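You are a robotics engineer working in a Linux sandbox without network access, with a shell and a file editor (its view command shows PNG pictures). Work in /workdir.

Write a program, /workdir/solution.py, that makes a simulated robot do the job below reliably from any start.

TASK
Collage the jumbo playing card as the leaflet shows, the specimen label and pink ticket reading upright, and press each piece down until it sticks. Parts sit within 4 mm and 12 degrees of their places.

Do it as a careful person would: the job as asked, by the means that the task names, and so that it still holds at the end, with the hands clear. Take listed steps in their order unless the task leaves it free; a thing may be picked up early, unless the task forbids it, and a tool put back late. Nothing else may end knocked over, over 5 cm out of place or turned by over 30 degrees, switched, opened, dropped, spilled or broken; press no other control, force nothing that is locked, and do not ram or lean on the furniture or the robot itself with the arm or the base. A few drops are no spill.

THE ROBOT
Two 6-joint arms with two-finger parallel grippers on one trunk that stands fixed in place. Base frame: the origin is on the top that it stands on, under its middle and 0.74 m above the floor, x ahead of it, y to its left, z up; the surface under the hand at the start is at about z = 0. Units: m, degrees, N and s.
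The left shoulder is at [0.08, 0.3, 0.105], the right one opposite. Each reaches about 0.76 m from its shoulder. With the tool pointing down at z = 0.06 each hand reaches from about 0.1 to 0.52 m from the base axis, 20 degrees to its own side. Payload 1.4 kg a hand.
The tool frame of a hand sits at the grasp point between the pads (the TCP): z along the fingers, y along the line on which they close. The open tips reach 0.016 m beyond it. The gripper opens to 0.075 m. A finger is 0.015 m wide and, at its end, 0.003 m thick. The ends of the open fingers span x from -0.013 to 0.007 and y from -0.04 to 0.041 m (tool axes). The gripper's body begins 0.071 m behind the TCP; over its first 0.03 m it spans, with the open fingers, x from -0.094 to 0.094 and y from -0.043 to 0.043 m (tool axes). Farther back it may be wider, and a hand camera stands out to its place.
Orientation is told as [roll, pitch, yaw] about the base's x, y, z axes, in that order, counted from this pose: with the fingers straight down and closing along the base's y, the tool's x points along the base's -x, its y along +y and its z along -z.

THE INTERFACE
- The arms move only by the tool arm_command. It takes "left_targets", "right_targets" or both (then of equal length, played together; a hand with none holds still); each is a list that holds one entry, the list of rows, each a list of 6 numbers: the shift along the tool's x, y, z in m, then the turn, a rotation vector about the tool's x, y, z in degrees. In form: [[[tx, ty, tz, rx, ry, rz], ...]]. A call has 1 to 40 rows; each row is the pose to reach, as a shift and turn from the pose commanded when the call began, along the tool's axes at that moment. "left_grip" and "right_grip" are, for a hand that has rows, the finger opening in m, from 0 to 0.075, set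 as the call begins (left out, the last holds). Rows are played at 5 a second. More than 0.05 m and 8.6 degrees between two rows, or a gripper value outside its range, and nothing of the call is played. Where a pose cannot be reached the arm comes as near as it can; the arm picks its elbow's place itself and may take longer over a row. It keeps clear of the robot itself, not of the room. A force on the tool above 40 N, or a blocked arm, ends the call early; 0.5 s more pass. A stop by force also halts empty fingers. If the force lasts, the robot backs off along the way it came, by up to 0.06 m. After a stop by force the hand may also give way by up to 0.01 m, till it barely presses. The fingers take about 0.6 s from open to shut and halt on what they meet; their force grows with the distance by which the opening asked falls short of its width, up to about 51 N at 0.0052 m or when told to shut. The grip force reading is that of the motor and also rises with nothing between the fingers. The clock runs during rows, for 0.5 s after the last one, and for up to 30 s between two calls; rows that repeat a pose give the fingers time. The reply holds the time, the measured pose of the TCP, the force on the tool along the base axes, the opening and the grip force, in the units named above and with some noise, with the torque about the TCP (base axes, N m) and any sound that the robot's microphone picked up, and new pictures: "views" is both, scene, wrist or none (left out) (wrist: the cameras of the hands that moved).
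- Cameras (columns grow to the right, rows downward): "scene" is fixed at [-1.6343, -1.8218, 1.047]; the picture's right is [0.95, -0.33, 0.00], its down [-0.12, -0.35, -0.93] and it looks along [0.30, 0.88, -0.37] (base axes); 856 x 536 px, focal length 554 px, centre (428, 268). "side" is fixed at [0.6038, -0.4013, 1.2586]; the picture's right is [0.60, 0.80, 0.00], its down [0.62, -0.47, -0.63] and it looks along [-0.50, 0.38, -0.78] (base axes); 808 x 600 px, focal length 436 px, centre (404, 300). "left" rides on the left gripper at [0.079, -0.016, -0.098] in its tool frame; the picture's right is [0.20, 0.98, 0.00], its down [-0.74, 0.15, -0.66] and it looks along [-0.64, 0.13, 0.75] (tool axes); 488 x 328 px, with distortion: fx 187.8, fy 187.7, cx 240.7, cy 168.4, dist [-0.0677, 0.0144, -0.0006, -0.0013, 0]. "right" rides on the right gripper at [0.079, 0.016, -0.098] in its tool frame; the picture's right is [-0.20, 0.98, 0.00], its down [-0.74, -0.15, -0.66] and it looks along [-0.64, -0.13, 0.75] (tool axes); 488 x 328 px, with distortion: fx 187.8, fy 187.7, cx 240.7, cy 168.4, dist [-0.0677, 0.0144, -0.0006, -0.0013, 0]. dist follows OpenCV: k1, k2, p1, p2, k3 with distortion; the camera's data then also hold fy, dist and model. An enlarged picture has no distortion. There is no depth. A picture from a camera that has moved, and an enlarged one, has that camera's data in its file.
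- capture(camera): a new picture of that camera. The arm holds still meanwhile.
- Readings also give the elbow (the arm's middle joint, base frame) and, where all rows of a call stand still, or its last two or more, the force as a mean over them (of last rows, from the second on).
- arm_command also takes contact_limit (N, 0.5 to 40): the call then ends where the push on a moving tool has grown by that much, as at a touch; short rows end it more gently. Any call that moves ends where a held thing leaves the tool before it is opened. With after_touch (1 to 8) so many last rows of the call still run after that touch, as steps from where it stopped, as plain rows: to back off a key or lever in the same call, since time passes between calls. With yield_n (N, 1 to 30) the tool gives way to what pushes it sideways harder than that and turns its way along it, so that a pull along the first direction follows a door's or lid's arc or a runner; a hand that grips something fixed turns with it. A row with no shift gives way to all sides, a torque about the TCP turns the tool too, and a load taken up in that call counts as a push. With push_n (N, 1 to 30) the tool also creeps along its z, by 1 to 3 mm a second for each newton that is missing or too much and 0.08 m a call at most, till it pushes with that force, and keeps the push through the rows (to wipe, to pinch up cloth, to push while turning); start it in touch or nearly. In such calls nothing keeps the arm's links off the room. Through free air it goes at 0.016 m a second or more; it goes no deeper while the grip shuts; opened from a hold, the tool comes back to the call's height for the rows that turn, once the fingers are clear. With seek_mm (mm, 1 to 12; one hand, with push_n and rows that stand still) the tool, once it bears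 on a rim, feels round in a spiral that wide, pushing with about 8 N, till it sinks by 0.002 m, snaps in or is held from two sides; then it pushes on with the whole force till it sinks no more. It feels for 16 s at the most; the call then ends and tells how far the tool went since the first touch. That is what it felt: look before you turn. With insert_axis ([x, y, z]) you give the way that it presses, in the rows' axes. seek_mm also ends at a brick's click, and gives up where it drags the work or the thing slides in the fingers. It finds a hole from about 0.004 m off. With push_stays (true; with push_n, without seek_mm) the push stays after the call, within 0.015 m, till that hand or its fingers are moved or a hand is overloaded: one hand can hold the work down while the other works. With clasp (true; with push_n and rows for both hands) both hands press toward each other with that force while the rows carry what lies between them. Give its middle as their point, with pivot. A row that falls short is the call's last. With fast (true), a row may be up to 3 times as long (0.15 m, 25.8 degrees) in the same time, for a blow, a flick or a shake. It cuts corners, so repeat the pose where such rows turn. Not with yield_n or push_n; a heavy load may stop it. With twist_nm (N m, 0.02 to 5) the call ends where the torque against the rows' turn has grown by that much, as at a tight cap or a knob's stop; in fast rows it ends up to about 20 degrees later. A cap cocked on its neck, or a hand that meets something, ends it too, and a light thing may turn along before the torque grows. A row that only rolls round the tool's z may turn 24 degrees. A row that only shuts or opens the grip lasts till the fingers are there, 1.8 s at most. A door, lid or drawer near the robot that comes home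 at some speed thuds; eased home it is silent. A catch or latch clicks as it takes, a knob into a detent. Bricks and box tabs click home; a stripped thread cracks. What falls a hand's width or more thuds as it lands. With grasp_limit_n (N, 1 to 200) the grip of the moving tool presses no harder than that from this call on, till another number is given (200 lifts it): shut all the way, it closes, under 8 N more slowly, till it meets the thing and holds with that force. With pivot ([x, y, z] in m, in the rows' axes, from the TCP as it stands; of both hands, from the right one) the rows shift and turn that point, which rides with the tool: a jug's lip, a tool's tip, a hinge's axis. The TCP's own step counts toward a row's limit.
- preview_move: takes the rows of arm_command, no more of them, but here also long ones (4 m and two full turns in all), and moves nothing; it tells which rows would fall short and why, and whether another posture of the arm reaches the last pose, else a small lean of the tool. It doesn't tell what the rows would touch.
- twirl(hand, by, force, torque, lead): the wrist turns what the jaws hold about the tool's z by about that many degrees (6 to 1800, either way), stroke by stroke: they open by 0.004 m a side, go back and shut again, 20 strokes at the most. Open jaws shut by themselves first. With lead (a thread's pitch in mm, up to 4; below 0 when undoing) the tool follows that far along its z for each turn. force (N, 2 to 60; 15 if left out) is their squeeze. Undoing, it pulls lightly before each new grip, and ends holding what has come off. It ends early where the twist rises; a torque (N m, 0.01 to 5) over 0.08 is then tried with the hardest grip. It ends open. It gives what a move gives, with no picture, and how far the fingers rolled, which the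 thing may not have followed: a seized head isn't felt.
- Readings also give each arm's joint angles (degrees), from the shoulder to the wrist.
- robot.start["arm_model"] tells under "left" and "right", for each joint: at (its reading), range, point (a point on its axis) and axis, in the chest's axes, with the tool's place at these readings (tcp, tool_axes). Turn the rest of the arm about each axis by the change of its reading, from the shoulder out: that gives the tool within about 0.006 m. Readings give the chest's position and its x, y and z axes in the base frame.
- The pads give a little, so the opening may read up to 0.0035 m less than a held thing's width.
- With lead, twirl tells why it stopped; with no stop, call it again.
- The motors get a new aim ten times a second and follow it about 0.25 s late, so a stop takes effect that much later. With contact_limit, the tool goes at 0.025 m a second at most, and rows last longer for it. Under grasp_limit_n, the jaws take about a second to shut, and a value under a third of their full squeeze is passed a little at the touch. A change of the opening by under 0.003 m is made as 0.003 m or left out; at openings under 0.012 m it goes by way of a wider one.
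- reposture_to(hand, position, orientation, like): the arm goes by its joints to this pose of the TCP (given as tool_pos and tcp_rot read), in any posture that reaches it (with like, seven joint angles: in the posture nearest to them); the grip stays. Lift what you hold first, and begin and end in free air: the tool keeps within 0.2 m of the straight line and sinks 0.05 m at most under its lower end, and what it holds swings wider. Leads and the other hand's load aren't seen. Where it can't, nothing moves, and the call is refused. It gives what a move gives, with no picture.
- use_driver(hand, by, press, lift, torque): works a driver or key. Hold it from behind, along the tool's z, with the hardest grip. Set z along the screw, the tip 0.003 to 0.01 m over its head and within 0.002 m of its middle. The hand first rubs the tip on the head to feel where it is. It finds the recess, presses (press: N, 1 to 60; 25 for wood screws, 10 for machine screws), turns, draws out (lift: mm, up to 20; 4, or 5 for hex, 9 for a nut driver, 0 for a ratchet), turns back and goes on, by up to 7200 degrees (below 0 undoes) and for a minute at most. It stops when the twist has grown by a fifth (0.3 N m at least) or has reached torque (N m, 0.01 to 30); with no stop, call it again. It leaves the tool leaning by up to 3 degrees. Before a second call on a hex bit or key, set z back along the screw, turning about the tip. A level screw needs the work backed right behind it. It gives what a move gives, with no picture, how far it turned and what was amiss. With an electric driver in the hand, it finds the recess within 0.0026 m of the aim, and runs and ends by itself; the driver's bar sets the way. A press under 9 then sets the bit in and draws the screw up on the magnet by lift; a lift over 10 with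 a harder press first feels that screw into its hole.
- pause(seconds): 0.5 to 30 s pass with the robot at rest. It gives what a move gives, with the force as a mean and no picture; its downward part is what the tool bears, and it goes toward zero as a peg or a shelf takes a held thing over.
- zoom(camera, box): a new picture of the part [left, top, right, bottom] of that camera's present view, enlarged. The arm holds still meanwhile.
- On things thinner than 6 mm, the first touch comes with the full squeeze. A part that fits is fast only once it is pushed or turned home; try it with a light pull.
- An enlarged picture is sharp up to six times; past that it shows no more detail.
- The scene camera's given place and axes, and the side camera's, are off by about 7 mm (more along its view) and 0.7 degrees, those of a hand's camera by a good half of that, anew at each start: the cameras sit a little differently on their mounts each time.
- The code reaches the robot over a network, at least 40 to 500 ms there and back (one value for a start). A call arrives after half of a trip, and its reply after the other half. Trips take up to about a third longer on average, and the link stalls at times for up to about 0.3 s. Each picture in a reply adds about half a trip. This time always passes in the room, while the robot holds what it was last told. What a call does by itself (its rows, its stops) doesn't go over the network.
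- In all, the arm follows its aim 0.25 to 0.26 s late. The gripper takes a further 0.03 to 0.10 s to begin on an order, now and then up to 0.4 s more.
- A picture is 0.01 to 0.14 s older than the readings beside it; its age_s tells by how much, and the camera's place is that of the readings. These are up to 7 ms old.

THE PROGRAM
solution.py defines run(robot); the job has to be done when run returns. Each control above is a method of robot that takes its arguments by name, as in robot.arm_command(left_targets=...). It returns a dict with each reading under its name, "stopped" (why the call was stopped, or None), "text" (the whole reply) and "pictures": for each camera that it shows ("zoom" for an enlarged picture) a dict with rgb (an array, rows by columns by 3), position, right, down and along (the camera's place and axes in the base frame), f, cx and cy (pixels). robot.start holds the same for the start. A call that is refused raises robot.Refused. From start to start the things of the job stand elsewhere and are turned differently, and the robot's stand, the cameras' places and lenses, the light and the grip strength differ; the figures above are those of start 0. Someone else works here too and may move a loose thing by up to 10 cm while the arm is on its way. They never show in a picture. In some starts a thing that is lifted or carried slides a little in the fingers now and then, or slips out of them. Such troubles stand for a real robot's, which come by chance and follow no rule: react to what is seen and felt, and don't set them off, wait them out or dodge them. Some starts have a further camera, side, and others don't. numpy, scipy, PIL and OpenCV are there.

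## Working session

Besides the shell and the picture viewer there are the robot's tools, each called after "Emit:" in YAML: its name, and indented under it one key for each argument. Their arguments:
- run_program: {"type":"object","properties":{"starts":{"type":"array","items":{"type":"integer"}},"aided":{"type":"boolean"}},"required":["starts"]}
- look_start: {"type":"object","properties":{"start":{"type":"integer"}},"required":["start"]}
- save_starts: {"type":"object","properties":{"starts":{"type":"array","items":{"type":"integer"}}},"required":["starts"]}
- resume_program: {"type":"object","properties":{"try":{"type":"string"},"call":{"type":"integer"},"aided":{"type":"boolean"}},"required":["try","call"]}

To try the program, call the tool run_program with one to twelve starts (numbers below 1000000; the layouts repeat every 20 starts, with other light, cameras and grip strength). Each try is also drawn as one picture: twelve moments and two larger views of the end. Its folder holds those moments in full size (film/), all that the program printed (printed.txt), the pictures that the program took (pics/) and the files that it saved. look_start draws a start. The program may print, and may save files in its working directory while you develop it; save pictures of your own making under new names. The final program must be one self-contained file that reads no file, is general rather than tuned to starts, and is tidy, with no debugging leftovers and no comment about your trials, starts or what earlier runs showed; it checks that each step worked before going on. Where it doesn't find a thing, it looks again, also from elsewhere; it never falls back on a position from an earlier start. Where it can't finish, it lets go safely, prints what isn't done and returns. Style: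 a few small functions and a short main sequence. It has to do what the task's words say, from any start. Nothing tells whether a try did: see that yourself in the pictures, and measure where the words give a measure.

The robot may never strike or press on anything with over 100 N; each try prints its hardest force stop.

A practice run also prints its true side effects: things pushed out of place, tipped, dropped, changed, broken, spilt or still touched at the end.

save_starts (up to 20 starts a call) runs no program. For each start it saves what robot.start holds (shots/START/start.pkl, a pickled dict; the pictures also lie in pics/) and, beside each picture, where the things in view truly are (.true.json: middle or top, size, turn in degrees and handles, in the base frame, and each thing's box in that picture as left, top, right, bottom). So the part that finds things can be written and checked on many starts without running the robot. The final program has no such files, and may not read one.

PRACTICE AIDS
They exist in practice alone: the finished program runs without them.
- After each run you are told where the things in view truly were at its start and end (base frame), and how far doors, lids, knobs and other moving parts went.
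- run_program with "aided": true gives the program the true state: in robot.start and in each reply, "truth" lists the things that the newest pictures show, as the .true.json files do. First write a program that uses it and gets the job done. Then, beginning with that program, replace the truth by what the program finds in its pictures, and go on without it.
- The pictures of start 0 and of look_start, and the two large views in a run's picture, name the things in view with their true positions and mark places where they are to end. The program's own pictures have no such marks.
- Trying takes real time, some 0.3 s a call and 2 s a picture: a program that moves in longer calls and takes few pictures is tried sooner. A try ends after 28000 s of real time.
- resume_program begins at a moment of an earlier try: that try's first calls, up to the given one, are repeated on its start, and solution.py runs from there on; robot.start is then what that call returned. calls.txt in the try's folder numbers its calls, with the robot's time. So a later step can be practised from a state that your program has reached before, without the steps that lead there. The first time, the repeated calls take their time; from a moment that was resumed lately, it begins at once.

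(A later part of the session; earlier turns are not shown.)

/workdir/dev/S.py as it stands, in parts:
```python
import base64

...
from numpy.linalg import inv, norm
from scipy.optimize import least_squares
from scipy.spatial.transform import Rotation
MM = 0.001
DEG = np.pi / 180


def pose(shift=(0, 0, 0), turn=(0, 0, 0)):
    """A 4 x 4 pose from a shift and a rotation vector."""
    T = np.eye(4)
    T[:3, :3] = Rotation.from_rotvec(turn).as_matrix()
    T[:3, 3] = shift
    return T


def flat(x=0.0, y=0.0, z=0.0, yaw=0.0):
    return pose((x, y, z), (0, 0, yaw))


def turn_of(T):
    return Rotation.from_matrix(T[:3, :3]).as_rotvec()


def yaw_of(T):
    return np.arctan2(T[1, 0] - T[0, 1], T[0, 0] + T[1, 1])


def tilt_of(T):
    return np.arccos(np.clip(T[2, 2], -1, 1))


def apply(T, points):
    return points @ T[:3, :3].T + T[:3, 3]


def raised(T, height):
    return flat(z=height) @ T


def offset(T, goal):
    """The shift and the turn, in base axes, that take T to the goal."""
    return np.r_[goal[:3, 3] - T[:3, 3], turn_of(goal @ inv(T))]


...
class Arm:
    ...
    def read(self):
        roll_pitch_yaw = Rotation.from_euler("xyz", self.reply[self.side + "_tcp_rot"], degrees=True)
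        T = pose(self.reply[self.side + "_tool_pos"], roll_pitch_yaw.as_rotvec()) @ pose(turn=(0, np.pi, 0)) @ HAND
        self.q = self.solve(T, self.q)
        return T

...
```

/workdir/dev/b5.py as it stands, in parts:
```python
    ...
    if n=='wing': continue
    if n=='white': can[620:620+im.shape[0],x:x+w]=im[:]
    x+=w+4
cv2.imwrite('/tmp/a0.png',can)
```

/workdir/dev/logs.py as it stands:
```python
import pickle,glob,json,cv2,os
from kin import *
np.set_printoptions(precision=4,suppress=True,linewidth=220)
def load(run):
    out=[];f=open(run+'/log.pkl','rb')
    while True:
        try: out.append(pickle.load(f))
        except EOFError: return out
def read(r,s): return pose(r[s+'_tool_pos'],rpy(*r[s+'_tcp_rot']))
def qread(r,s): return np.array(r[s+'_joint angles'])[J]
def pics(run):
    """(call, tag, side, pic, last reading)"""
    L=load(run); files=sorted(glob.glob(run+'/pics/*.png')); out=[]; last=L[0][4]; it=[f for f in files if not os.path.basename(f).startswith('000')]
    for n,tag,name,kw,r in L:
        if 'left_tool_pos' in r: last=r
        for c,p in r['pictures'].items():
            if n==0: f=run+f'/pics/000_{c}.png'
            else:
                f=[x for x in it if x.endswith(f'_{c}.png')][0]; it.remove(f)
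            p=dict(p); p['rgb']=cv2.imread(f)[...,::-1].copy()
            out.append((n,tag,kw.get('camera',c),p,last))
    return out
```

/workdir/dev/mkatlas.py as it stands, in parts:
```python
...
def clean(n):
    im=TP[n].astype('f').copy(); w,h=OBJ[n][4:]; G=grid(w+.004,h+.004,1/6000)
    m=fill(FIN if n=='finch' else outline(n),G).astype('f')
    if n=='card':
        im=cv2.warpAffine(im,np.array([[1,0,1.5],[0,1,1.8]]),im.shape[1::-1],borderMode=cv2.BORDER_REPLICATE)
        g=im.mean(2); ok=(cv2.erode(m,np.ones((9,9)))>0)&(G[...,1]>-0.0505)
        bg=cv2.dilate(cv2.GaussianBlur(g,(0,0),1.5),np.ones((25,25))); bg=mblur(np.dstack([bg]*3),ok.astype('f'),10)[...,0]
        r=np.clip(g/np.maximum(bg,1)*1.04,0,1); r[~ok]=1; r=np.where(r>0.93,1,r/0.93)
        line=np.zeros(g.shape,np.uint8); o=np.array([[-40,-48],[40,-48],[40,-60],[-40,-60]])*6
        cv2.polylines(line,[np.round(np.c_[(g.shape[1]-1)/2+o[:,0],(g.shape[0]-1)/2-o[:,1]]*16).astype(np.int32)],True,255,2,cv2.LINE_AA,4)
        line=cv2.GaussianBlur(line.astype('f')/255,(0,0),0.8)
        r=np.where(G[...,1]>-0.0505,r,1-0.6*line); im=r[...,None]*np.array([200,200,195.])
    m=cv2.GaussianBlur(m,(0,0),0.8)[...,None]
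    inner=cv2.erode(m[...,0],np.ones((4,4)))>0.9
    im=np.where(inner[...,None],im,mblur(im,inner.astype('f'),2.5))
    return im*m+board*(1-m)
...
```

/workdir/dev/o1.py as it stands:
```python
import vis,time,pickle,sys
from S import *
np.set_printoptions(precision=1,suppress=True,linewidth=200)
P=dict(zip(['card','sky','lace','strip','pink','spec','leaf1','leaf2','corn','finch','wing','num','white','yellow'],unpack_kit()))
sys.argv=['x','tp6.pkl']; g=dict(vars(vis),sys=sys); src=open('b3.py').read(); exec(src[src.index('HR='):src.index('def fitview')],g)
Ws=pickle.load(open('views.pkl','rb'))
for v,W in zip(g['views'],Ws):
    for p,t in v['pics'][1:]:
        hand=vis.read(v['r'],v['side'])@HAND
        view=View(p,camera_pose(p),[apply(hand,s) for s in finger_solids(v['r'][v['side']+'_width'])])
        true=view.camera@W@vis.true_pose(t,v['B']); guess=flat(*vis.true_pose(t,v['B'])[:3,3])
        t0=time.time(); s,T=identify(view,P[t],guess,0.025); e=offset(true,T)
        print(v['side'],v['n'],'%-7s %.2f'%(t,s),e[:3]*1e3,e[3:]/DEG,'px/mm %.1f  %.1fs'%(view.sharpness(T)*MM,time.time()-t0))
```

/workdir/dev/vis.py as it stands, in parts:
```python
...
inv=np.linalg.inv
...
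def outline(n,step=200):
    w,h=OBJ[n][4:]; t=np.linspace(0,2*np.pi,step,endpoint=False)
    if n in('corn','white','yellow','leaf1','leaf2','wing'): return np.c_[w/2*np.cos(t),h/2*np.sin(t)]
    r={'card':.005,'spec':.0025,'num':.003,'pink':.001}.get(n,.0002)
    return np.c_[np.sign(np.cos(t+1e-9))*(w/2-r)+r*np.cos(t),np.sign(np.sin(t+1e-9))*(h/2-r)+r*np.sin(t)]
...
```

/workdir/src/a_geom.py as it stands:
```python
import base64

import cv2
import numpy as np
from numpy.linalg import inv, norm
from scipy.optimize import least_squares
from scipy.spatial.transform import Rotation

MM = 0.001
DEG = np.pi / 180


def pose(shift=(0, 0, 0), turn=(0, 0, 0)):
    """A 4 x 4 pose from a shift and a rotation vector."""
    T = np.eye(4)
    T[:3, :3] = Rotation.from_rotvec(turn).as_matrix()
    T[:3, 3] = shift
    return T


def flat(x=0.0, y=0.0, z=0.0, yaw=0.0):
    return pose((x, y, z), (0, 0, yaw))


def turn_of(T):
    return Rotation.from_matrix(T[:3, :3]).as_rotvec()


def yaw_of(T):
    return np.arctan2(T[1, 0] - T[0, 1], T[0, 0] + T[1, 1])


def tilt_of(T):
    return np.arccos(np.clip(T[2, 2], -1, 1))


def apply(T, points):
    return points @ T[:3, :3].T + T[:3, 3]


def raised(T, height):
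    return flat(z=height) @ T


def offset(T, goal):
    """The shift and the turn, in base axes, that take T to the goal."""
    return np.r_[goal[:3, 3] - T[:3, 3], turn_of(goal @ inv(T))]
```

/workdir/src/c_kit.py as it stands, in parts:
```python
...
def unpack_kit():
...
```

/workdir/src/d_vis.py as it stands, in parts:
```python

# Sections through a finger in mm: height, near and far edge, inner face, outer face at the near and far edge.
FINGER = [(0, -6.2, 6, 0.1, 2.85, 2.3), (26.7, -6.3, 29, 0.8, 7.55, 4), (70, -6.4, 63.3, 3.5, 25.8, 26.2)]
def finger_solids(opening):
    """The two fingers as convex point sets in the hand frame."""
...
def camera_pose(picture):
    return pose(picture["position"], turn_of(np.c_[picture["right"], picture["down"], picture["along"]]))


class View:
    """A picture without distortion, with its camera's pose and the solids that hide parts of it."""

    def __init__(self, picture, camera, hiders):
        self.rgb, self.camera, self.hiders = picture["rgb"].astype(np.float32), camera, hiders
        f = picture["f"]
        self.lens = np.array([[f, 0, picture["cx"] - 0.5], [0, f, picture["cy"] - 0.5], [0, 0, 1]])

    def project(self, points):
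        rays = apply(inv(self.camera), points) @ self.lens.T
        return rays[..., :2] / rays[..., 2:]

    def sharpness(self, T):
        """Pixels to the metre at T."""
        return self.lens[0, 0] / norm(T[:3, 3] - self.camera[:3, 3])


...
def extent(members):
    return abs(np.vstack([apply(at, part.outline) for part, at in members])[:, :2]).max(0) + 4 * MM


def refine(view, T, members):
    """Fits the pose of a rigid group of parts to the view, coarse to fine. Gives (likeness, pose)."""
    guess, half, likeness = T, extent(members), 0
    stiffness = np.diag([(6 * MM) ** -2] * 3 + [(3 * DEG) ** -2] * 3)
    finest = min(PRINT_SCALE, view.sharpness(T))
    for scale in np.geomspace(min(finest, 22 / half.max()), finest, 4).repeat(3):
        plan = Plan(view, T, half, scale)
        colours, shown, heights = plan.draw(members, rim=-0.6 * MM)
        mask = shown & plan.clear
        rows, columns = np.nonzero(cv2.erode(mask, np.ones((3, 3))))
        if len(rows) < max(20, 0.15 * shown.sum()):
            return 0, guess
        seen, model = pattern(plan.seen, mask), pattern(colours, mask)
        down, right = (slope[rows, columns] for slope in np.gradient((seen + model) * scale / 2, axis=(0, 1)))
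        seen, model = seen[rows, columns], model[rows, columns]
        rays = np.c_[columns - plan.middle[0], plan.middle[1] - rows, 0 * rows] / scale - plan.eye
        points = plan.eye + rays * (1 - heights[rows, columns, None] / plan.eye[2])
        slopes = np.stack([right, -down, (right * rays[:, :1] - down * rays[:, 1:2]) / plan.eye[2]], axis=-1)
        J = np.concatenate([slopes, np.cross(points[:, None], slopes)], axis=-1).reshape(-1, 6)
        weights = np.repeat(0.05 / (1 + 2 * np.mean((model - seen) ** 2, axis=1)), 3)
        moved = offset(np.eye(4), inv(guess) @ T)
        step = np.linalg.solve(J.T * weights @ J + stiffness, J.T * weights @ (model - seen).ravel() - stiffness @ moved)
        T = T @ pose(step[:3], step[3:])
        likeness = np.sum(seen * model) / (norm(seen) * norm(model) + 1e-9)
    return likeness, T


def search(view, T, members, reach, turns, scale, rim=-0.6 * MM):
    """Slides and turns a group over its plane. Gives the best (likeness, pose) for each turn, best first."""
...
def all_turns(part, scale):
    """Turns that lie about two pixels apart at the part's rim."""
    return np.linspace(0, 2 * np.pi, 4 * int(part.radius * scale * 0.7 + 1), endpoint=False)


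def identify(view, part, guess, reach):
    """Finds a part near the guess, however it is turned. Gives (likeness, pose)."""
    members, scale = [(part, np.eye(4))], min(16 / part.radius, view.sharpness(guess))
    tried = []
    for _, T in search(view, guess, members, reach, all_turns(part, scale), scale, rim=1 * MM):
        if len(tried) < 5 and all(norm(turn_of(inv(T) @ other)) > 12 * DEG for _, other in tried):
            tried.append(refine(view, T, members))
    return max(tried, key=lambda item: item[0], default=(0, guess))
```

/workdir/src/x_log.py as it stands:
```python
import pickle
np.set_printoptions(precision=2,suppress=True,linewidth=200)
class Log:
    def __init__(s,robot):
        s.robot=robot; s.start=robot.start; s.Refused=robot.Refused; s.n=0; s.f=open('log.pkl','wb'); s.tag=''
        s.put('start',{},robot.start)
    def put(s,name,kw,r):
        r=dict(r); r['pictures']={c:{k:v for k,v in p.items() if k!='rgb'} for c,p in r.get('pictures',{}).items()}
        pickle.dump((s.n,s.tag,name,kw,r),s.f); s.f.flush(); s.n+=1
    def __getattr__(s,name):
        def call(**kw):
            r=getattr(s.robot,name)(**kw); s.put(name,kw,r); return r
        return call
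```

View /tmp/a.png

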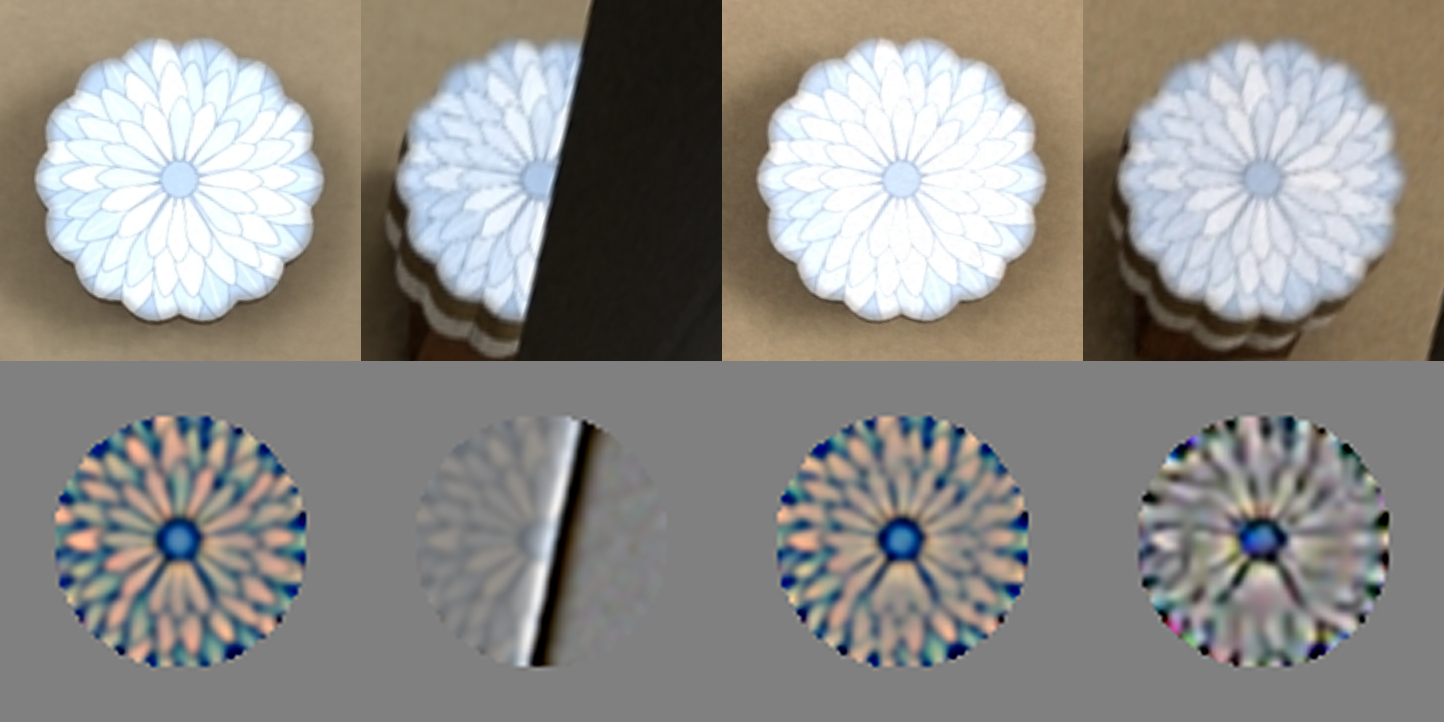

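```bash
cd /workdir/dev; python - <<'E'
s=open('mkatlas.py').read()
s=s.replace("    m=cv2.GaussianBlur(m,(0,0),0.8)","    if n=='white':\n        g=im[...,:1]*0.6+im[...,1:2]*0.4; mu=g[cv2.erode(m,np.ones((9,9)))>0].mean(); im=np.clip(np.array([215,222,232.])+(np.maximum(g-mu,-35))*np.array([2.6,2.2,1.7]),0,255)\n    m=cv2.GaussianBlur(m,(0,0),0.8)")
open('mkatlas.py','w').write(s)
s=open('../src/d_vis.py').read()
s=s.replace('0.05 / (1 + 2','0.3 / (1 + 2')
a=s.index('def identify')
s=s[:a]+'''def identify(view, part, guess, reach):
    """Finds a part near the guess, however it is turned. Gives (likeness, pose)."""
    members, tried = [(part, np.eye(4))], []
    for pixels, rim, within in ((12, 1.5 * MM, reach), (24, -0.6 * MM, 3 * MM)):
        scale = min(pixels / part.radius, view.sharpness(guess))
        found = search(view, guess, members, within, all_turns(part, scale), scale, rim)
        guess = found[0][1] if found else guess
    for _, T in found:
        if len(tried) < 4 and all(norm(turn_of(inv(T) @ other)) > 10 * DEG for _, other in tried):
            tried.append(refine(view, T, members))
    return max(tried, key=lambda item: item[0], default=(0, guess))
'''
open('../src/d_vis.py','w').write(s)
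E
python mkatlas.py tp6.pkl 55; cd ../src; cat a_geom.py b_arm.py c_kit.py d_vis.py z_atlas.py > ../dev/S.py; cd ../dev; python o1.py | grep -v "sky\|card"
```

```text
(384, 1593, 3) 13180 152 lines
left 2 strip   0.98 [ 0.   0.  -0.1] [ 0.2 -0.1 -0.1] px/mm 2.5  0.7s
left 6 spec    0.99 [ 0.1 -0.1 -0.5] [-0.7 -1.5 -0. ] px/mm 5.4  0.7s
left 6 pink    0.98 [ 0.   0.1 -0.2] [ 0.2 -0.8 -0. ] px/mm 5.4  0.7s
left 11 spec    0.99 [ 0.1 -0.1 -0.2] [-0.3 -0.3 -0.1] px/mm 4.8  0.7s
left 11 pink    0.99 [ 0.1  0.  -0.3] [ 0.4 -0.3  0.2] px/mm 5.3  0.7s
left 11 num     0.98 [-0.  -0.   0.1] [ 0.7  0.  -0. ] px/mm 3.4  0.6s
left 11 lace    0.98 [-0.  0.  0.] [ 0.1 -0.7  0. ] px/mm 3.5  0.8s
right 38 finch   0.98 [ 0.   0.  -0.1] [ 0.1 -0.1  0. ] px/mm 4.1  0.7s
right 38 corn    0.97 [-0.   0.   0.1] [ 0.1  0.  -0. ] px/mm 3.9  0.8s
right 42 yellow  0.92 [ 0.3 -0.8 -1.5] [-0.7 -1.1  0.4] px/mm 5.3  1.0s
right 42 white   0.86 [ 0.  -0.  -0.2] [-0.4 -0.3 -0. ] px/mm 5.0  0.8s
right 42 wing    0.96 [ 0.1  0.1 -0.2] [ 0.9 -0.   0.3] px/mm 5.1  0.7s
right 42 corn    0.97 [ 0. -0.  0.] [-0.1 -0.   0.1] px/mm 3.4  0.8s
right 48 leaf1   0.96 [ 0.7 -1.7 -3.6] [-2.6  2.9 -0.8] px/mm 5.4  0.7s
right 48 leaf2   0.97 [ 0.2  0.  -1. ] [2.3 0.5 0.4] px/mm 6.0  0.7s
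right 48 wing    0.98 [ 1.7 -0.1 -2. ] [ 0.4 -1.1  0. ] px/mm 4.7  0.7s
right 48 white   0.16 [11.5 40.  -9.6] [  -1.2   -1.7 -107.3] px/mm 3.7  0.8s
right 54 finch   0.98 [-0.1  0.1  0.1] [-0.   0.1  0. ] px/mm 3.5  0.7s
left 2 strip   0.98 [-0.  -0.1  0.1] [ 0.3  0.1 -0.1] px/mm 2.5  0.6s
left 6 spec    0.99 [ 0.  -0.1 -0.3] [-0.4 -0.6 -0. ] px/mm 5.2  0.7s
left 6 pink    0.99 [ 0. -0. -0.] [ 0.  -0.3 -0. ] px/mm 5.2  0.7s
left 11 spec    0.99 [-0.2  0.1  0.3] [ 0.  -0.2  0. ] px/mm 4.7  0.6s
left 11 pink    0.99 [ 0. -0.  0.] [0.3 0.1 0.1] px/mm 5.2  0.7s
left 11 num     0.98 [-0.1 -0.2  0.3] [0.5 0.3 0.2] px/mm 3.3  0.6s
left 11 lace    0.99 [0. 0. 0.] [ 0.  -0.3  0. ] px/mm 3.3  0.7s
right 38 finch   0.98 [-0.  -0.   0.1] [0.  0.4 0.1] px/mm 3.8  0.7s
right 38 corn    0.96 [-0.1  0.1  0.3] [ 0.1  0.1 -0. ] px/mm 3.6  0.8s
right 42 yellow  0.92 [ 0.2 -0.4 -0.9] [-0.6 -0.8  0.4] px/mm 5.0  1.0s
right 42 white   0.87 [ 0.1  0.  -0.5] [-1.1 -0.3 -0.2] px/mm 4.7  0.8s
right 42 wing    0.97 [-0.5 -1.   2. ] [-0.8  2.1 -0.1] px/mm 5.0  0.8s
right 42 corn    0.96 [-0.2  0.   0.3] [-0.1 -0.   0.1] px/mm 3.4  0.8s
right 48 leaf1   0.96 [ 0.7 -1.3 -4.1] [-3.6  3.4 -0.6] px/mm 5.1  0.8s
right 48 leaf2   0.97 [ 0.1  0.1 -0.6] [-0.3  2.   0. ] px/mm 5.5  0.8s
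right 48 wing    0.98 [-0.6 -0.1  0.7] [-0.7  0.  -0.6] px/mm 4.7  0.8s
right 48 white   0.91 [-0.9  0.4  1.1] [ 0.2 -0.1  0.2] px/mm 3.7  0.8s
right 54 finch   0.96 [ 0.  0. -0.] [-0.3  0.3  0. ] px/mm 3.4  0.7s
```

```bash
cd /workdir/src; python - <<'E'
s=open('a_geom.py').read()
s=s.replace("T[:3, :3] = Rotation.from_rotvec(turn).as_matrix()","T[:3, :3] = cv2.Rodrigues(np.array(turn, float))[0]")
s=s.replace('''DEG = np.pi / 180
''','''DEG = np.pi / 180


class Trouble(Exception):
    """A step did not work."""
''')
s+='''

def turned(T, turn, about):
    """T turned by a rotation vector in base axes about a point."""
    return pose(about) @ pose(turn=turn) @ pose(-about) @ T
'''
open('a_geom.py','w').write(s)
E
cat > b_arm.py <<'E'


# The hand frame lies between the ends of the fingers: z up, y along the closing line.
HAND = pose((-1 * MM, 0, 16 * MM), (0, np.pi, 0))
JOINTS = [0, 1, 3, 4, 5, 6]
WIDE = 0.075


class Arm:
    """An arm and its camera. Poses are those of the hand frame, with heights counted from the card's face."""

    def __init__(self, robot, side):
        self.robot, self.side, self.reply = robot, side, robot.start
        model, chest = robot.start["arm_model"][side], np.array(robot.start["chest position"])
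        self.rest = np.array(model["at"])[JOINTS] * DEG
        self.low, self.high = np.array(model["range"])[JOINTS].T * DEG
        self.points = np.array(model["point"])[JOINTS] + chest
        self.axes = np.array(model["axis"])[JOINTS]
        self.axes /= norm(self.axes, axis=1, keepdims=True)
        self.home = pose(model["tcp"] + chest, turn_of(np.array(model["tool_axes"]).T)) @ HAND
        self.friction = np.array([[0.5, 1.1, 0.7, 0.55, 0.6, 0.6], [0.5, 1.4, 0.8, 0.6, 0.6, 0.6]]) * DEG
        self.error = flat(z=-0.01)
        self.q = self.rest
        self.aim = self.read()
        self.lens = robot.start["pictures"][side]
        self.given_mount = self.mount = inv(self.aim) @ camera_pose(self.lens)
        self.card = None

    def forward(self, q):
        """The read pose and the Jacobian at these joint angles."""
        T, axes, points = np.eye(4), [], []
        for axis, point, angle in zip(self.axes, self.points, q - self.rest):
            axes.append(T[:3, :3] @ axis)
            points.append(apply(T, point))
            T = T @ turned(np.eye(4), axis * angle, point)
        T = T @ self.home
        return T, np.vstack([np.cross(axes, T[:3, 3] - points).T, np.transpose(axes)])

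    def solve(self, goal):
        """Joint angles for a read pose, and how far they keep from their limits."""
        q = self.rest
        for _ in range(30):
            T, J = self.forward(q)
            step = np.linalg.solve(J.T @ J + 1e-5 * np.eye(6), J.T @ offset(T, goal))
            q = q + step * min(1, 0.5 / (abs(step).max() + 1e-9))
            if abs(step).max() < 1e-4:
                return q, min(*(q - self.low), *(self.high - q))
        return q, -np.pi

    def room(self, goal):
        return self.solve(goal @ inv(self.error))[1]

    def reach(self, goal):
        """Joint angles for the goal, with the fingers leaning outward where the wrist needs it."""
        across = np.cross(goal[:3, 3] - self.points[0], (0, 0, 1))
        for lean in np.arange(0, 40, 2) * DEG:
            q, room = self.solve(turned(goal, across / norm(across) * lean, goal[:3, 3]) @ inv(self.error))
            if room > 2 * DEG:
                return q
        raise Trouble("out of reach")

    def read(self):
        turn = Rotation.from_euler("xyz", self.reply[self.side + "_tcp_rot"], degrees=True).as_rotvec()
        return pose(self.reply[self.side + "_tool_pos"], turn) @ pose(turn=(0, np.pi, 0)) @ HAND

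    def hand(self):
        return self.read() @ self.error

    def opening(self):
        return self.reply[self.side + "_width"]

    def play(self, poses, opening=None, **options):
        steps = [HAND @ inv(self.aim) @ T @ inv(HAND) for T in poses]
        options[self.side + "_targets"] = [[[*D[:3, 3], *turn_of(D) / DEG] for D in steps]]
        if opening is not None:
            options[self.side + "_grip"] = min(opening, WIDE)
        self.reply = self.robot.arm_command(**options)
        cut_short = self.reply["stopped"] or "out of reach" in self.reply["text"]
        if cut_short: print("CUT", self.reply["stopped"], self.reply["text"])  #DEV
        self.aim = self.read() if cut_short else poses[-1]
        self.q = self.solve(self.read())[0]

    def grip(self, opening, force=10):
        self.play([self.aim] * 6, opening, grasp_limit_n=force)

    def go(self, goal, opening=None, pace=20 * MM):
        """Moves by the joints, each aimed ahead by its friction, which is learnt on the way."""
        start, end = self.q, self.reach(goal)
        way = np.sign(end - start) * (abs(end - start) > 0.08 * DEG)
        ahead = way * np.where(way > 0, *self.friction)
        count = int(max(2, norm(offset(self.hand(), goal)[:3]) / pace + 1, abs(end - start).max() / (4 * DEG) + 1))
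        path = [*np.linspace(start, end, min(count, 38) + 1)[1:] + ahead, end + ahead]
        path.append(end + (self.friction[0] - self.friction[1]) / 2)
        self.play([self.forward(q)[0] for q in path], opening)
        short = np.clip((end - self.q) * way, -0.4 * DEG, 0.4 * DEG)
        self.friction = np.clip(self.friction + 0.3 * short * [way > 0, way < 0], 0, 2 * DEG)

    def is_at(self, goal, slack):
        gap = offset(self.hand(), goal)
        return norm(gap[:2]) < slack and abs(gap[2]) < 1.2 * slack and norm(gap[3:]) < 2.5 * DEG

    def settle(self, goal, slack):
        for _ in range(8):
            self.go(goal, pace=6 * MM)
            if self.is_at(goal, slack):
                break

    def look(self, points=None):
        """A view that holds these points, or else all that the camera sees."""
        size = np.array(self.lens["rgb"].shape[1::-1])
        middle, half = size / 2, size / 2
        if points is not None:
            rays = apply(inv(self.hand() @ self.mount), points)
            rays = np.clip(rays[:, :2] / rays[:, 2:], -1.5, 1.5)
            spread = np.sum(rays ** 2, axis=1, keepdims=True)
            rays *= 1 + self.lens["dist"][0] * spread + self.lens["dist"][1] * spread ** 2
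            pixels = rays * self.lens["f"] + (self.lens["cx"], self.lens["cy"])
            half = half * np.clip((np.ptp(pixels, axis=0) / size).max(), 1 / 6, 1)
            middle = np.clip((pixels.min(0) + pixels.max(0)) / 2, half, size - half)
        picture = self.robot.zoom(camera=self.side, box=[*middle - half, *middle + half])["pictures"]["zoom"]
        hand = camera_pose(picture) @ inv(self.given_mount) @ self.error
        return View(picture, hand, self.mount, [apply(hand, solid) for solid in finger_solids(self.opening())])

    def find_mount(self):
        """Fits the camera's true place on the hand to the outline of the open fingers."""
        solids = finger_solids(self.opening())
        view = self.look(apply(self.hand(), np.vstack(solids[::2]) * 1.15))
        grey = cv2.GaussianBlur(view.rgb.max(axis=2), (0, 0), 0.7)
        dark = grey < (np.percentile(grey, 8) + np.percentile(grey, 60)) / 2
        contours = cv2.findContours(dark.astype(np.uint8), cv2.RETR_EXTERNAL, cv2.CHAIN_APPROX_NONE)[0]
        edge = np.vstack([contour[::4, 0] for contour in contours if cv2.contourArea(contour) > 2000]).astype(float)
        edge = edge[np.all((edge > 2) & (edge < np.array(grey.shape[::-1]) - 3), axis=1)]

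        def misfit(change):
            view.camera = self.given_mount @ pose(change[:3] * MM, change[3:] * DEG)
            hulls = [cv2.convexHull(view.project(solid).astype(np.float32)) for solid in solids]
            inside = [max(cv2.pointPolygonTest(hull, point, True) for hull in hulls) - 0.5 for point in edge]
            return np.r_[inside, change[3:] * 4]

        change = np.zeros(6)
        for tolerance in (10, 3, 1):
            change = least_squares(misfit, change, lambda x: approx_fprime(x, misfit, 0.02), loss="cauchy",
                                   f_scale=tolerance, max_nfev=15).x
        fits = np.mean(abs(misfit(change)) < 1.5) > 0.6
        print("mount", self.side, change, np.mean(abs(misfit(change)) < 1.5))  #DEV
        if fits:
            self.mount = view.camera
        return fits

    def level(self, view, card):
        """Corrects the hand's pose so that the card as seen lies level at height 0. Gives that correction."""
        fix = turned(np.eye(4), np.cross(card[:3, 2], (0, 0, 1)), view.hand[:3, 3])
        fix = raised(fix, -(fix @ card)[2, 3])
        self.error = self.error @ inv(view.hand) @ fix @ view.hand
        self.card = fix @ card
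        return fix
E
sed -i 's/from scipy.optimize import least_squares/from scipy.optimize import approx_fprime, least_squares/' a_geom.py
python - <<'E'
s=open('d_vis.py').read()
s=s.replace('''    def __init__(self, picture, camera, hiders):
        self.rgb, self.camera, self.hiders = picture["rgb"].astype(np.float32), camera, hiders
''','''    def __init__(self, picture, hand, mount, hiders):
        self.rgb, self.hand, self.camera, self.hiders = picture["rgb"].astype(np.float32), hand, hand @ mount, hiders
''')
s=s.replace("def refine(view, T, members):","def refine(view, T, members, tilt=3 * DEG):").replace("[(3 * DEG) ** -2] * 3)","[tilt ** -2] * 2 + [(5 * DEG) ** -2])")
s+='''

def track(view, guess, members, reach=6 * MM, tilt=3 * DEG):
    """Finds a group close to where it is expected. Gives its pose or None."""
    scale = min(20 / extent(members).max(), view.sharpness(guess))
    scale = max(scale, 1 / MM)
    likeness, T = refine(view, guess, members, tilt)
    if likeness < 0.85:
        for _, near in search(view, guess, members, reach, np.array([0, -5, 5]) * DEG, scale)[:2]:
            likeness, T = max((likeness, T), refine(view, near, members, tilt), key=lambda item: item[0])
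    LAST.append(round(float(likeness), 2))  #DEV
    return T if likeness > GOOD else None
'''
s=s.replace("# Sections through","GOOD = 0.65\nLAST = []  #DEV\n# Sections through")
open('d_vis.py','w').write(s)
E
cat > e_job.py <<'E'


TRAVEL = 30 * MM
BITE = 3.5 * MM
# Where a hand looks from (x, y toward its own side), and where it waits.
LOOKOUTS = [(0.32, 0.08), (0.22, 0.08), (0.22, 0.24), (0.36, 0.24), (0.3, 0.38), (0.42, 0.08)]
WAITING = (0.3, 0.44)


def station(arm, spot, height=0.09):
    return flat(spot[0], spot[1] * (1 if arm.side == "left" else -1), height)


def surround(part, T, margin):
    """Corners of a box round the part."""
    return apply(T, np.array([(1, 1, 0), (-1, 1, 0), (-1, -1, 0), (1, -1, 0)]) * [*part.size / 2 + margin, 0])


def travel(arm, goal, opening=None):
    """Up to the travelling height, across, and down to the goal."""
    here = arm.hand()
    if norm(offset(here, goal)[:2]) > 10 * MM:
        if here[2, 3] < TRAVEL - 5 * MM:
            arm.go(raised(here, TRAVEL - here[2, 3]), pace=8 * MM)
        if goal[2, 3] < TRAVEL - 5 * MM:
            arm.go(raised(goal, TRAVEL - goal[2, 3]), opening)
    arm.go(goal, opening)


def rest(arm):
    goal = station(arm, WAITING)
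    if norm(offset(arm.hand(), goal)[:3]) > 0.03:
        travel(arm, goal, WIDE)


class Collage:
    def __init__(self, robot):
        self.arms = [Arm(robot, "left"), Arm(robot, "right")]
        self.card, *self.parts = unpack_kit()
        self.stuck = [(self.card, np.eye(4))]

    def use(self, arm):
        for other in self.arms:
            if other is not arm:
                rest(other)

    def spot(self, arm, view, part):
        """Looks for the part anywhere in a wide view and makes sure with a close one. Gives its pose or None."""
        eye, scale = view.camera[:3, 3], min(0.9 / MM, 14 / part.radius)
        middle = flat(eye[0] + 0.08, eye[1], 8 * MM * (part is not self.card))
        turns = all_turns(part, scale)[:1 if part.alike > 2 else None]
        known = [apply(arm.card @ other.pose, other.solid) for other in self.parts if other.pose is not None]
        if arm.card is not None:
            known += [apply(arm.card @ at, other.solid) for other, at in self.stuck if other.art is part.art]
        view.hiders, fingers = view.hiders + known, view.hiders
        found = search(view, middle, [(part, np.eye(4))], 0.17, turns, scale, rim=1.5 * MM)
        view.hiders = fingers
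        if found and found[0][0] > 0.6:
            guess = found[0][1]
            likeness, T = identify(arm.look(surround(part, guess, 12 * MM)), part, guess, 10 * MM)
            print("  spot", part.name, "%.2f %.2f" % (found[0][0], likeness), T[:3, 3] * 1e3, round(yaw_of(T) / DEG, 1), round(tilt_of(T) / DEG, 1))  #DEV
            if likeness > 0.75 and abs(T[2, 3]) < 0.03:
                return T
        return None

    def find_card(self, arm):
        self.use(arm)
        for spot in LOOKOUTS * 2:
            travel(arm, station(arm, spot), WIDE)
            if arm.mount is arm.given_mount and not arm.find_mount():
                continue
            view = arm.look()
            card = self.spot(arm, view, self.card)
            if card is not None:
                arm.level(view, card)
                print("card", arm.side, arm.card[:3, 3] * 1e3, yaw_of(arm.card) / DEG, "error", arm.error[:3, 3] * 1e3, turn_of(arm.error) / DEG)  #DEV
                return
        raise Trouble("the playing card is not to be seen")

    def survey(self, parts):
        """Looks from one place after another until these parts are found."""
        for arm in self.arms:
            for spot in LOOKOUTS[:4]:
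                missing = [part for part in parts if part.pose is None]
                if not missing:
                    return
                self.use(arm)
                travel(arm, station(arm, spot), WIDE)
                view = arm.look()
                for part in missing:
                    T = self.spot(arm, view, part)
                    if T is not None:
                        part.pose = inv(arm.card) @ T

    def plan(self, part):
        """Chooses the arm, the hand's pose in the part's frame, and the opening that the part fills."""
        options = []
        for arm in self.arms:
            far = norm((arm.card @ part.pose)[:2, 3] - arm.points[0, :2])
            for angle, flip, lean in itertools.product(part.grips, (0, 180), (0, 6, -6, 12, -12, 18, -18)):
                hold = flat(yaw=(angle + flip - 90) * DEG)
                low, high = np.sort(apply(inv(hold), part.outline)[:, 1])[[0, -1]]
                hold = hold @ pose((0, (low + high) / 2, -BITE), (0, lean * DEG, 0))
                cost = abs(lean) + 30 * far + abs(yaw_of(arm.card @ part.place @ hold)) * 2
                options.append((cost, arm, hold, high - low))
        options.sort(key=lambda option: option[0])
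        for needed in (7 * DEG, 2.5 * DEG):
            for _, arm, hold, width in options:
                ends = [arm.card @ at @ hold for at in (part.place, part.pose)]
                if all(arm.room(raised(end, up)) > needed for end in ends for up in (12 * MM, 0)):
                    return arm, hold, width
        raise Trouble("out of reach")

    def see_loose(self, arm, part, first=False):
        guess = arm.card @ part.pose
        view = arm.look(surround(part, guess, (25 if first else 5) * MM))
        if first:
            likeness, T = identify(view, part, guess, 25 * MM)
            LAST.append(round(float(likeness), 2))  #DEV
            T = T if likeness > GOOD else None
        else:
            T = track(view, guess, [(part, np.eye(4))], tilt=1 * DEG)
        if T is None:
            part.pose = None
            raise Trouble("it is not where it lay")
        print("   loose", LAST[-1], T[:3, 3] * 1e3, "%.1f" % (yaw_of(T) / DEG), "tilt %.1f" % (tilt_of(T) / DEG))  #DEV
        if tilt_of(T) < 4 * DEG:
            T = flat(*T[:3, 3], yaw_of(T))
        part.pose = inv(arm.card) @ T
        return T

    def pick(self, arm, part, hold, width):
        self.use(arm)
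        travel(arm, raised(arm.card @ part.pose @ hold, 22 * MM), width + 20 * MM)
        arm.settle(raised(self.see_loose(arm, part, first=True) @ hold, 8 * MM), 2 * MM)
        for _ in range(5):
            goal = self.see_loose(arm, part) @ hold
            print("   pick gap", offset(arm.hand(), goal)[:3] * 1e3)  #DEV
            if arm.is_at(goal, 1.2 * MM):
                break
            arm.settle(goal, 0.9 * MM)
        else:
            raise Trouble("the hand does not get to it")
        arm.grip(0)
        print("   grip", arm.opening() * 1e3, width * 1e3, arm.reply[arm.side + "_gripper_force"])  #DEV
        held = inv(arm.hand()) @ arm.card @ part.pose
        held[1, 3] = inv(hold)[1, 3]
        if not width - 4.5 * MM < arm.opening() < width + 2.5 * MM:
            raise Trouble("the grip missed")
        return held

    def see_both(self, arm, part, guess, reach=6 * MM):
        """Looks at the collage and at a part near it. Gives the part's pose or None."""
        view = arm.look(np.vstack([surround(part, guess, 12 * MM), surround(part, arm.card @ part.place, 12 * MM),
                                   apply(arm.card @ part.place, np.array([(-1, -1, 0), (1, 1, 0), (1, -1, 0), (-1, 1, 0)]) * 0.028)]))
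        T = track(view, guess, [(part, np.eye(4))], reach)
        if T is not None:
            view.hiders.append(apply(T, part.solid))
        card = track(view, arm.card, self.stuck, 15 * MM)
        if card is None:
            raise Trouble("the card is not where it lay")
        old = arm.card  #DEV
        fix = arm.level(view, card)
        print("   both", LAST[-2:], "card moved", offset(old, arm.card)[[0, 1, 5]] * [1e3, 1e3, 57.3], "fix", offset(view.hand, fix @ view.hand)[2:5] * [1e3, 57.3, 57.3], end=" ")  #DEV
        return None if T is None else fix @ T

    def floor(self, points):
        """The greatest height of the collage near these points of the card frame."""
        return max(at[2, 3] for part, at in self.stuck for point in apply(inv(at), points)[:, :2]
                   if part is self.card
                   or cv2.pointPolygonTest(part.outline[:, :2].astype(np.float32), point, True) > -2 * MM)

    def lay(self, arm, part, held):
        """Carries the held part to its place and lets go of it just above."""
        tips = np.array([(x, side * (arm.opening() / 2 + y), 0)
                         for x in (-6 * MM, 0, 6 * MM) for y in (1 * MM, 4 * MM, 7 * MM) for side in (1, -1)])
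        travel(arm, raised(arm.card @ part.place @ inv(held), 20 * MM))
        for step in range(7):
            T = self.see_both(arm, part, arm.hand() @ held)
            if T is None:
                raise Trouble("it slipped out of the fingers")
            held = inv(arm.hand()) @ T
            goal = part.place @ inv(held)
            ends = apply(goal, tips)
            lift = max(0, self.floor(ends) - ends[:, 2].min()) + 1.6 * MM
            goal = raised(arm.card @ goal, lift)
            print("held", held[:3, 3] * 1e3, turn_of(held) / DEG, "lift %.1f" % (lift * 1e3), "gap", offset(arm.hand(), goal)[:3] * 1e3)  #DEV
            if arm.is_at(goal, 0.9 * MM):
                break
            arm.settle(raised(goal, 5 * MM) if step == 0 else goal, 2 * MM if step == 0 else 0.7 * MM)
        arm.grip(arm.opening() + 9 * MM)
        arm.go(raised(arm.hand(), 14 * MM), pace=4 * MM)

    def check(self, arm, part):
        arm.grip(WIDE)
        T = self.see_both(arm, part, arm.card @ part.place)
        if T is None:
            raise Trouble("it is not in its place")
        part.pose = inv(arm.card) @ T
        gap = offset(part.place, part.pose)
        print("\n   CHECK", part.name, gap[:3] * 1e3, gap[3:] / DEG)  #DEV
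        return gap

    def press(self, arm, part, force=20):
        top = arm.card @ part.pose
        goal = flat(*top[:3, 3], yaw_of(arm.hand()))
        arm.go(raised(goal, 6 * MM), 0)
        arm.grip(0, 30)
        arm.settle(raised(goal, 1.5 * MM), 1 * MM)
        touch = arm.aim
        for depth in np.arange(1, 12) * 6 * MM:
            arm.play([raised(touch, -depth + 3 * MM)] + [raised(touch, -depth)] * 3)
            push = np.array(arm.reply[arm.side + "_wrist_force"])
            print("   press %2.0f" % (depth * 1e3), push, offset(goal, arm.hand())[:3] * 1e3, offset(goal, arm.hand())[3:] / DEG, [l for l in arm.reply["text"].split("\n") if "ound" in l or "hear" in l])  #DEV
            if push[2] > force:
                break
        arm.play([arm.aim] * 10)
        arm.play([raised(touch, -depth * share) for share in (0.75, 0.5, 0.25, 0)])
        arm.go(raised(goal, 15 * MM), pace=5 * MM)
E
sed -i 's/^import base64/import base64\nimport itertools/' a_geom.py
cat > x_t3.py <<'E'
def run(robot):
    robot=Log(robot)
    c=Collage(robot)
    for arm in c.arms: c.find_card(arm)
    c.survey(c.parts)
    for part in c.parts[:3]:
        robot.tag=part.name
        arm,hold,width=c.plan(part); print(part.name,arm.side,turn_of(hold)/DEG,'call',robot.n)
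        held=c.pick(arm,part,hold,width)
        c.lay(arm,part,held); c.check(arm,part); c.press(arm,part); c.check(arm,part)
        c.stuck.append((part,part.pose)); part.pose=None
    for a in c.arms: rest(a)
E
cat > mk.sh <<'E'
cd /workdir/src; cat a_geom.py c_kit.py d_vis.py b_arm.py e_job.py z_atlas.py > ../dev/S.py; cat a_geom.py c_kit.py d_vis.py b_arm.py e_job.py x_log.py "$@" z_atlas.py > ../solution.py; python -c "import ast;ast.parse(open('../solution.py').read())"
E
sh mk.sh x_t3.py; sed -i 's/np.set_printoptions(precision=2/np.set_printoptions(precision=1/' x_log.py; sh mk.sh x_t3.py
```

```text
(no output)
```

Emit:
run_program:
  starts: [16]

```text
start 16: the program crashed; ended at 195 s after 90 calls; force stops 0; side effects: cg panel is still touched; picture: runs/012_start16/film.png
truly, at the start (base frame, m): sky panel middle [0.385, 0.16, 0.02], turned -90.0 degrees; blue script strip middle [0.385, 0.25, 0.02], turned -90.0 degrees; lace border middle [0.215, 0.185, 0.02], turned -90.0 degrees; specimen label middle [0.28, 0.16, 0.02], turned -90.0 degrees; finch cutout middle [0.4, -0.104, 0.02], turned -90.0 degrees; large cornflower middle [0.4, -0.185, 0.02], turned -90.0 degrees; leaf cutout middle [0.215, -0.175, 0.02], turned -90.0 degrees; bird number label middle [0.24, 0.3, 0.02], turned 0.0 degrees; small white flower middle [0.31, -0.175, 0.02], turned -90.0 degrees; king of clubs card middle [0.315, 0.02, 0.011], turned -90.0 degrees; collage project board middle [0.315, 0.02, 0.009], turned -90.0 degrees; collage leaflet middle [0.585, 0.02, 0.133], turned -90.0 degrees
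truly, at the end (base frame, m): sky panel middle [0.322, 0.007, 0.028], turned -89.0 degrees; blue script strip middle [0.385, 0.25, 0.02], turned -90.0 degrees; lace border middle [0.215, 0.185, 0.02], turned -90.0 degrees; specimen label middle [0.28, 0.16, 0.02], turned -90.0 degrees; finch cutout middle [0.4, -0.104, 0.02], turned -90.0 degrees; large cornflower middle [0.4, -0.185, 0.02], turned -90.0 degrees; leaf cutout middle [0.215, -0.175, 0.02], turned -90.0 degrees; bird number label middle [0.24, 0.3, 0.02], turned 0.0 degrees; small white flower middle [0.31, -0.175, 0.02], turned -90.0 degrees; yellow flower center middle [0.31, -0.24, 0.02], turned -90.0 degrees; king of clubs card middle [0.315, 0.02, 0.011], turned -90.0 degrees; collage project board middle [0.315, 0.02, 0.009], turned -90.0 degrees; collage leaflet middle [0.585, 0.02, 0.133], turned -90.0 degrees; ink stand base middle [0.49, 0.02, -0.365], turned -90.0 degrees
928987443 error [  0.   -0.  -13.3] [-0.3 -3.4  0. ]
mount right [ 1.5 -2.8  5.8 -0.   0.  -0.3] 0.4970588235294118
mount right [  5.1 -61.3  23.8 -33.8   1.8   7.4] 0.19672131147540983
mount right [ 1.4 -3.2  5.7 -0.3  0.1 -0.3] 0.6394052044609665
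  spot playing card 0.61 0.03 [ 454.5 -436.5    0.5] 153.1 2.5
  spot playing card 0.60 0.06 [539.9 -94.8   1. ] -93.6 0.9
  spot playing card 0.81 0.97 [322.1   9.9  -0.5] -94.5 2.8
card right [325.5  12.8   0. ] -94.52598396054873 error [  0.    0.  -12.6] [ 1.8 -2.2  0. ]
  spot script strip 0.64 0.10 [215.8 199.1  11.1] -1.0 1.5
  spot specimen label 0.86 0.99 [280.3 166.4  10.3] -90.2 0.5
  spot finch 0.75 0.97 [399.9 -99.2  10. ] -89.9 0.2
  spot wing 0.70 0.16 [282.1 235.4  -3.8] 172.8 2.9
  spot wing 0.64 0.14 [392.4  89.7   7.7] -86.1 1.2
  spot script strip 0.80 0.96 [385.3 249.9   9.3] -90.2 0.9
  spot wing 0.64 0.07 [348.6 245.2   6. ] -178.3 3.4
  spot number label 0.74 0.97 [239.1 300.2  10.1] -0.2 0.4
  spot white flower 0.62 0.14 [139.1 270.6   8.6] 130.0 3.8
  spot sky panel 0.73 0.98 [383.6 158.7  11.6] -90.4 1.4
  spot pink ticket 0.62 0.98 [279.1 239.3   9.2] -90.5 0.5
  spot wing 0.64 0.24 [494.6  90.9   4.3] -148.9 7.4
  spot white flower 0.66 0.15 [429.5 296.4   7.6] -96.3 3.1
  spot wing 0.80 0.97 [ 309.7 -112.    10.7] -75.0 1.5
  spot white flower 0.89 0.85 [ 304.5 -182.1   10. ] -94.6 0.4
  spot yellow centre 0.74 0.91 [ 309.6 -237.8    9.2] -94.5 0.9
sky panel left [ 0.  0. 90.] call 71
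   loose 0.98 [384.4 162.4  10.1] -90.2 tilt 1.1
   loose 0.97 [383.9 163.1  10.2] -90.3 tilt 1.0
   pick gap [ 0.9  0.2 -8.5]
   loose 0.97 [384.1 162.7  10. ] -90.3 tilt 1.0
   pick gap [-0.1  0.2 -0.4]
   grip 55.4 56.00000000000001 7.7
   both [0.97, 0.74] card moved [-2.6 -0.5  0.5] fix [-6.9 -3.1  7.1] held [-0.3 -0.3  2.9] [ -0.6  -0.7 -89.8] lift 1.6 gap [ -1.4   0.4 -11.3]
Traceback (most recent call last):
  File "solution.py", line 687, in run
    c.lay(arm,part,held); c.check(arm,part); c.press(arm,part); c.check(arm,part)
    ~~~~~^^^^^^^^^^^^^^^
  File "solution.py", line 624, in lay
    T = self.see_both(arm, part, arm.hand() @ held)
  File "solution.py", line 606, in see_both
    raise Trouble("the card is not where it lay")
<run_path>.Trouble: the card is not where it lay
```

```bash
cd /workdir/dev; head -12 ../runs/012_start16/printed.txt; cat > show.py <<'E'
import sys,glob,cv2,numpy as np
fs=sorted(glob.glob('/workdir/runs/%s*/pics/*.png'%sys.argv[1])); idx=eval(sys.argv[2]); ims=[]
fs=[f for f in fs if '/000_' not in f]
for i in idx:
    im=cv2.resize(cv2.imread(fs[i]),(488,327)); cv2.putText(im,fs[i].split('/')[-1][:-4]+' #%d'%(i%len(fs)),(4,14),0,0.5,(0,0,255),1); ims.append(im)
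while len(ims)%3: ims.append(ims[0]*0)
cv2.imwrite('/tmp/a.png',np.vstack([np.hstack(ims[i:i+3]) for i in range(0,len(ims),3)])); print(len(fs))
E
python - <<'E'
from logs import *
P=[p for p in pics('../runs/012_start16') if p[0]>0]
print([(i,p[2][0],round(p[3]['f'])) for i,p in enumerate(P)])
E
python show.py 012 "[0,1,4,5,-5,-4,-3,-2,-1]"
```

```text
mount left [-24.4 -18.8   0.1 -15.3   8.8  -0.1] 0.07414829659318638
mount left [ 0.3 -0.1 -1.5 -0.1 -0.1 -0.1] 0.38392857142857145
mount left [ 41.5 -61.6  28.8 -36.9 -16.9   4.2] 0.2062146892655367
mount left [-0.1  0.7 -1.9  0.2 -0.  -0.3] 0.6105263157894737
  spot playing card 0.83 0.97 [310.9  27.    3.4] -90.2 3.4
card left [316.1  26.6   0. ] -90.23628928987443 error [  0.   -0.  -13.3] [-0.3 -3.4  0. ]
mount right [ 1.5 -2.8  5.8 -0.   0.  -0.3] 0.4970588235294118
mount right [  5.1 -61.3  23.8 -33.8   1.8   7.4] 0.19672131147540983
mount right [ 1.4 -3.2  5.7 -0.3  0.1 -0.3] 0.6394052044609665
  spot playing card 0.61 0.03 [ 454.5 -436.5    0.5] 153.1 2.5
  spot playing card 0.60 0.06 [539.9 -94.8   1. ] -93.6 0.9
  spot playing card 0.81 0.97 [322.1   9.9  -0.5] -94.5 2.8
[(0, 'l', 528), (1, 'l', 528), (2, 'l', 528), (3, 'l', 528), (4, 'l', 173), (5, 'l', 173), (6, 'l', 173), (7, 'l', 173), (8, 'l', 346), (9, 'r', 529), (10, 'r', 529), (11, 'r', 529), (12, 'r', 173), (13, 'r', 173), (14, 'r', 173), (15, 'r', 950), (16, 'r', 173), (17, 'r', 734), (18, 'r', 173), (19, 'r', 368), (20, 'l', 173), (21, 'l', 619), (22, 'l', 1022), (23, 'l', 1007), (24, 'l', 988), (25, 'l', 173), (26, 'l', 1108), (27, 'l', 173), (28, 'l', 1108), (29, 'l', 1115), (30, 'l', 1094), (31, 'l', 678), (32, 'l', 173), (33, 'l', 509), (34, 'l', 796), (35, 'l', 1048), (36, 'l', 1113), (37, 'r', 173), (38, 'r', 1080), (39, 'r', 1054), (40, 'r',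 173), (41, 'r', 173), (42, 'r', 173), (43, 'r', 986), (44, 'l', 338), (45, 'l', 506), (46, 'l', 488), (47, 'l', 395), (48, 'l', 413)]
49
```

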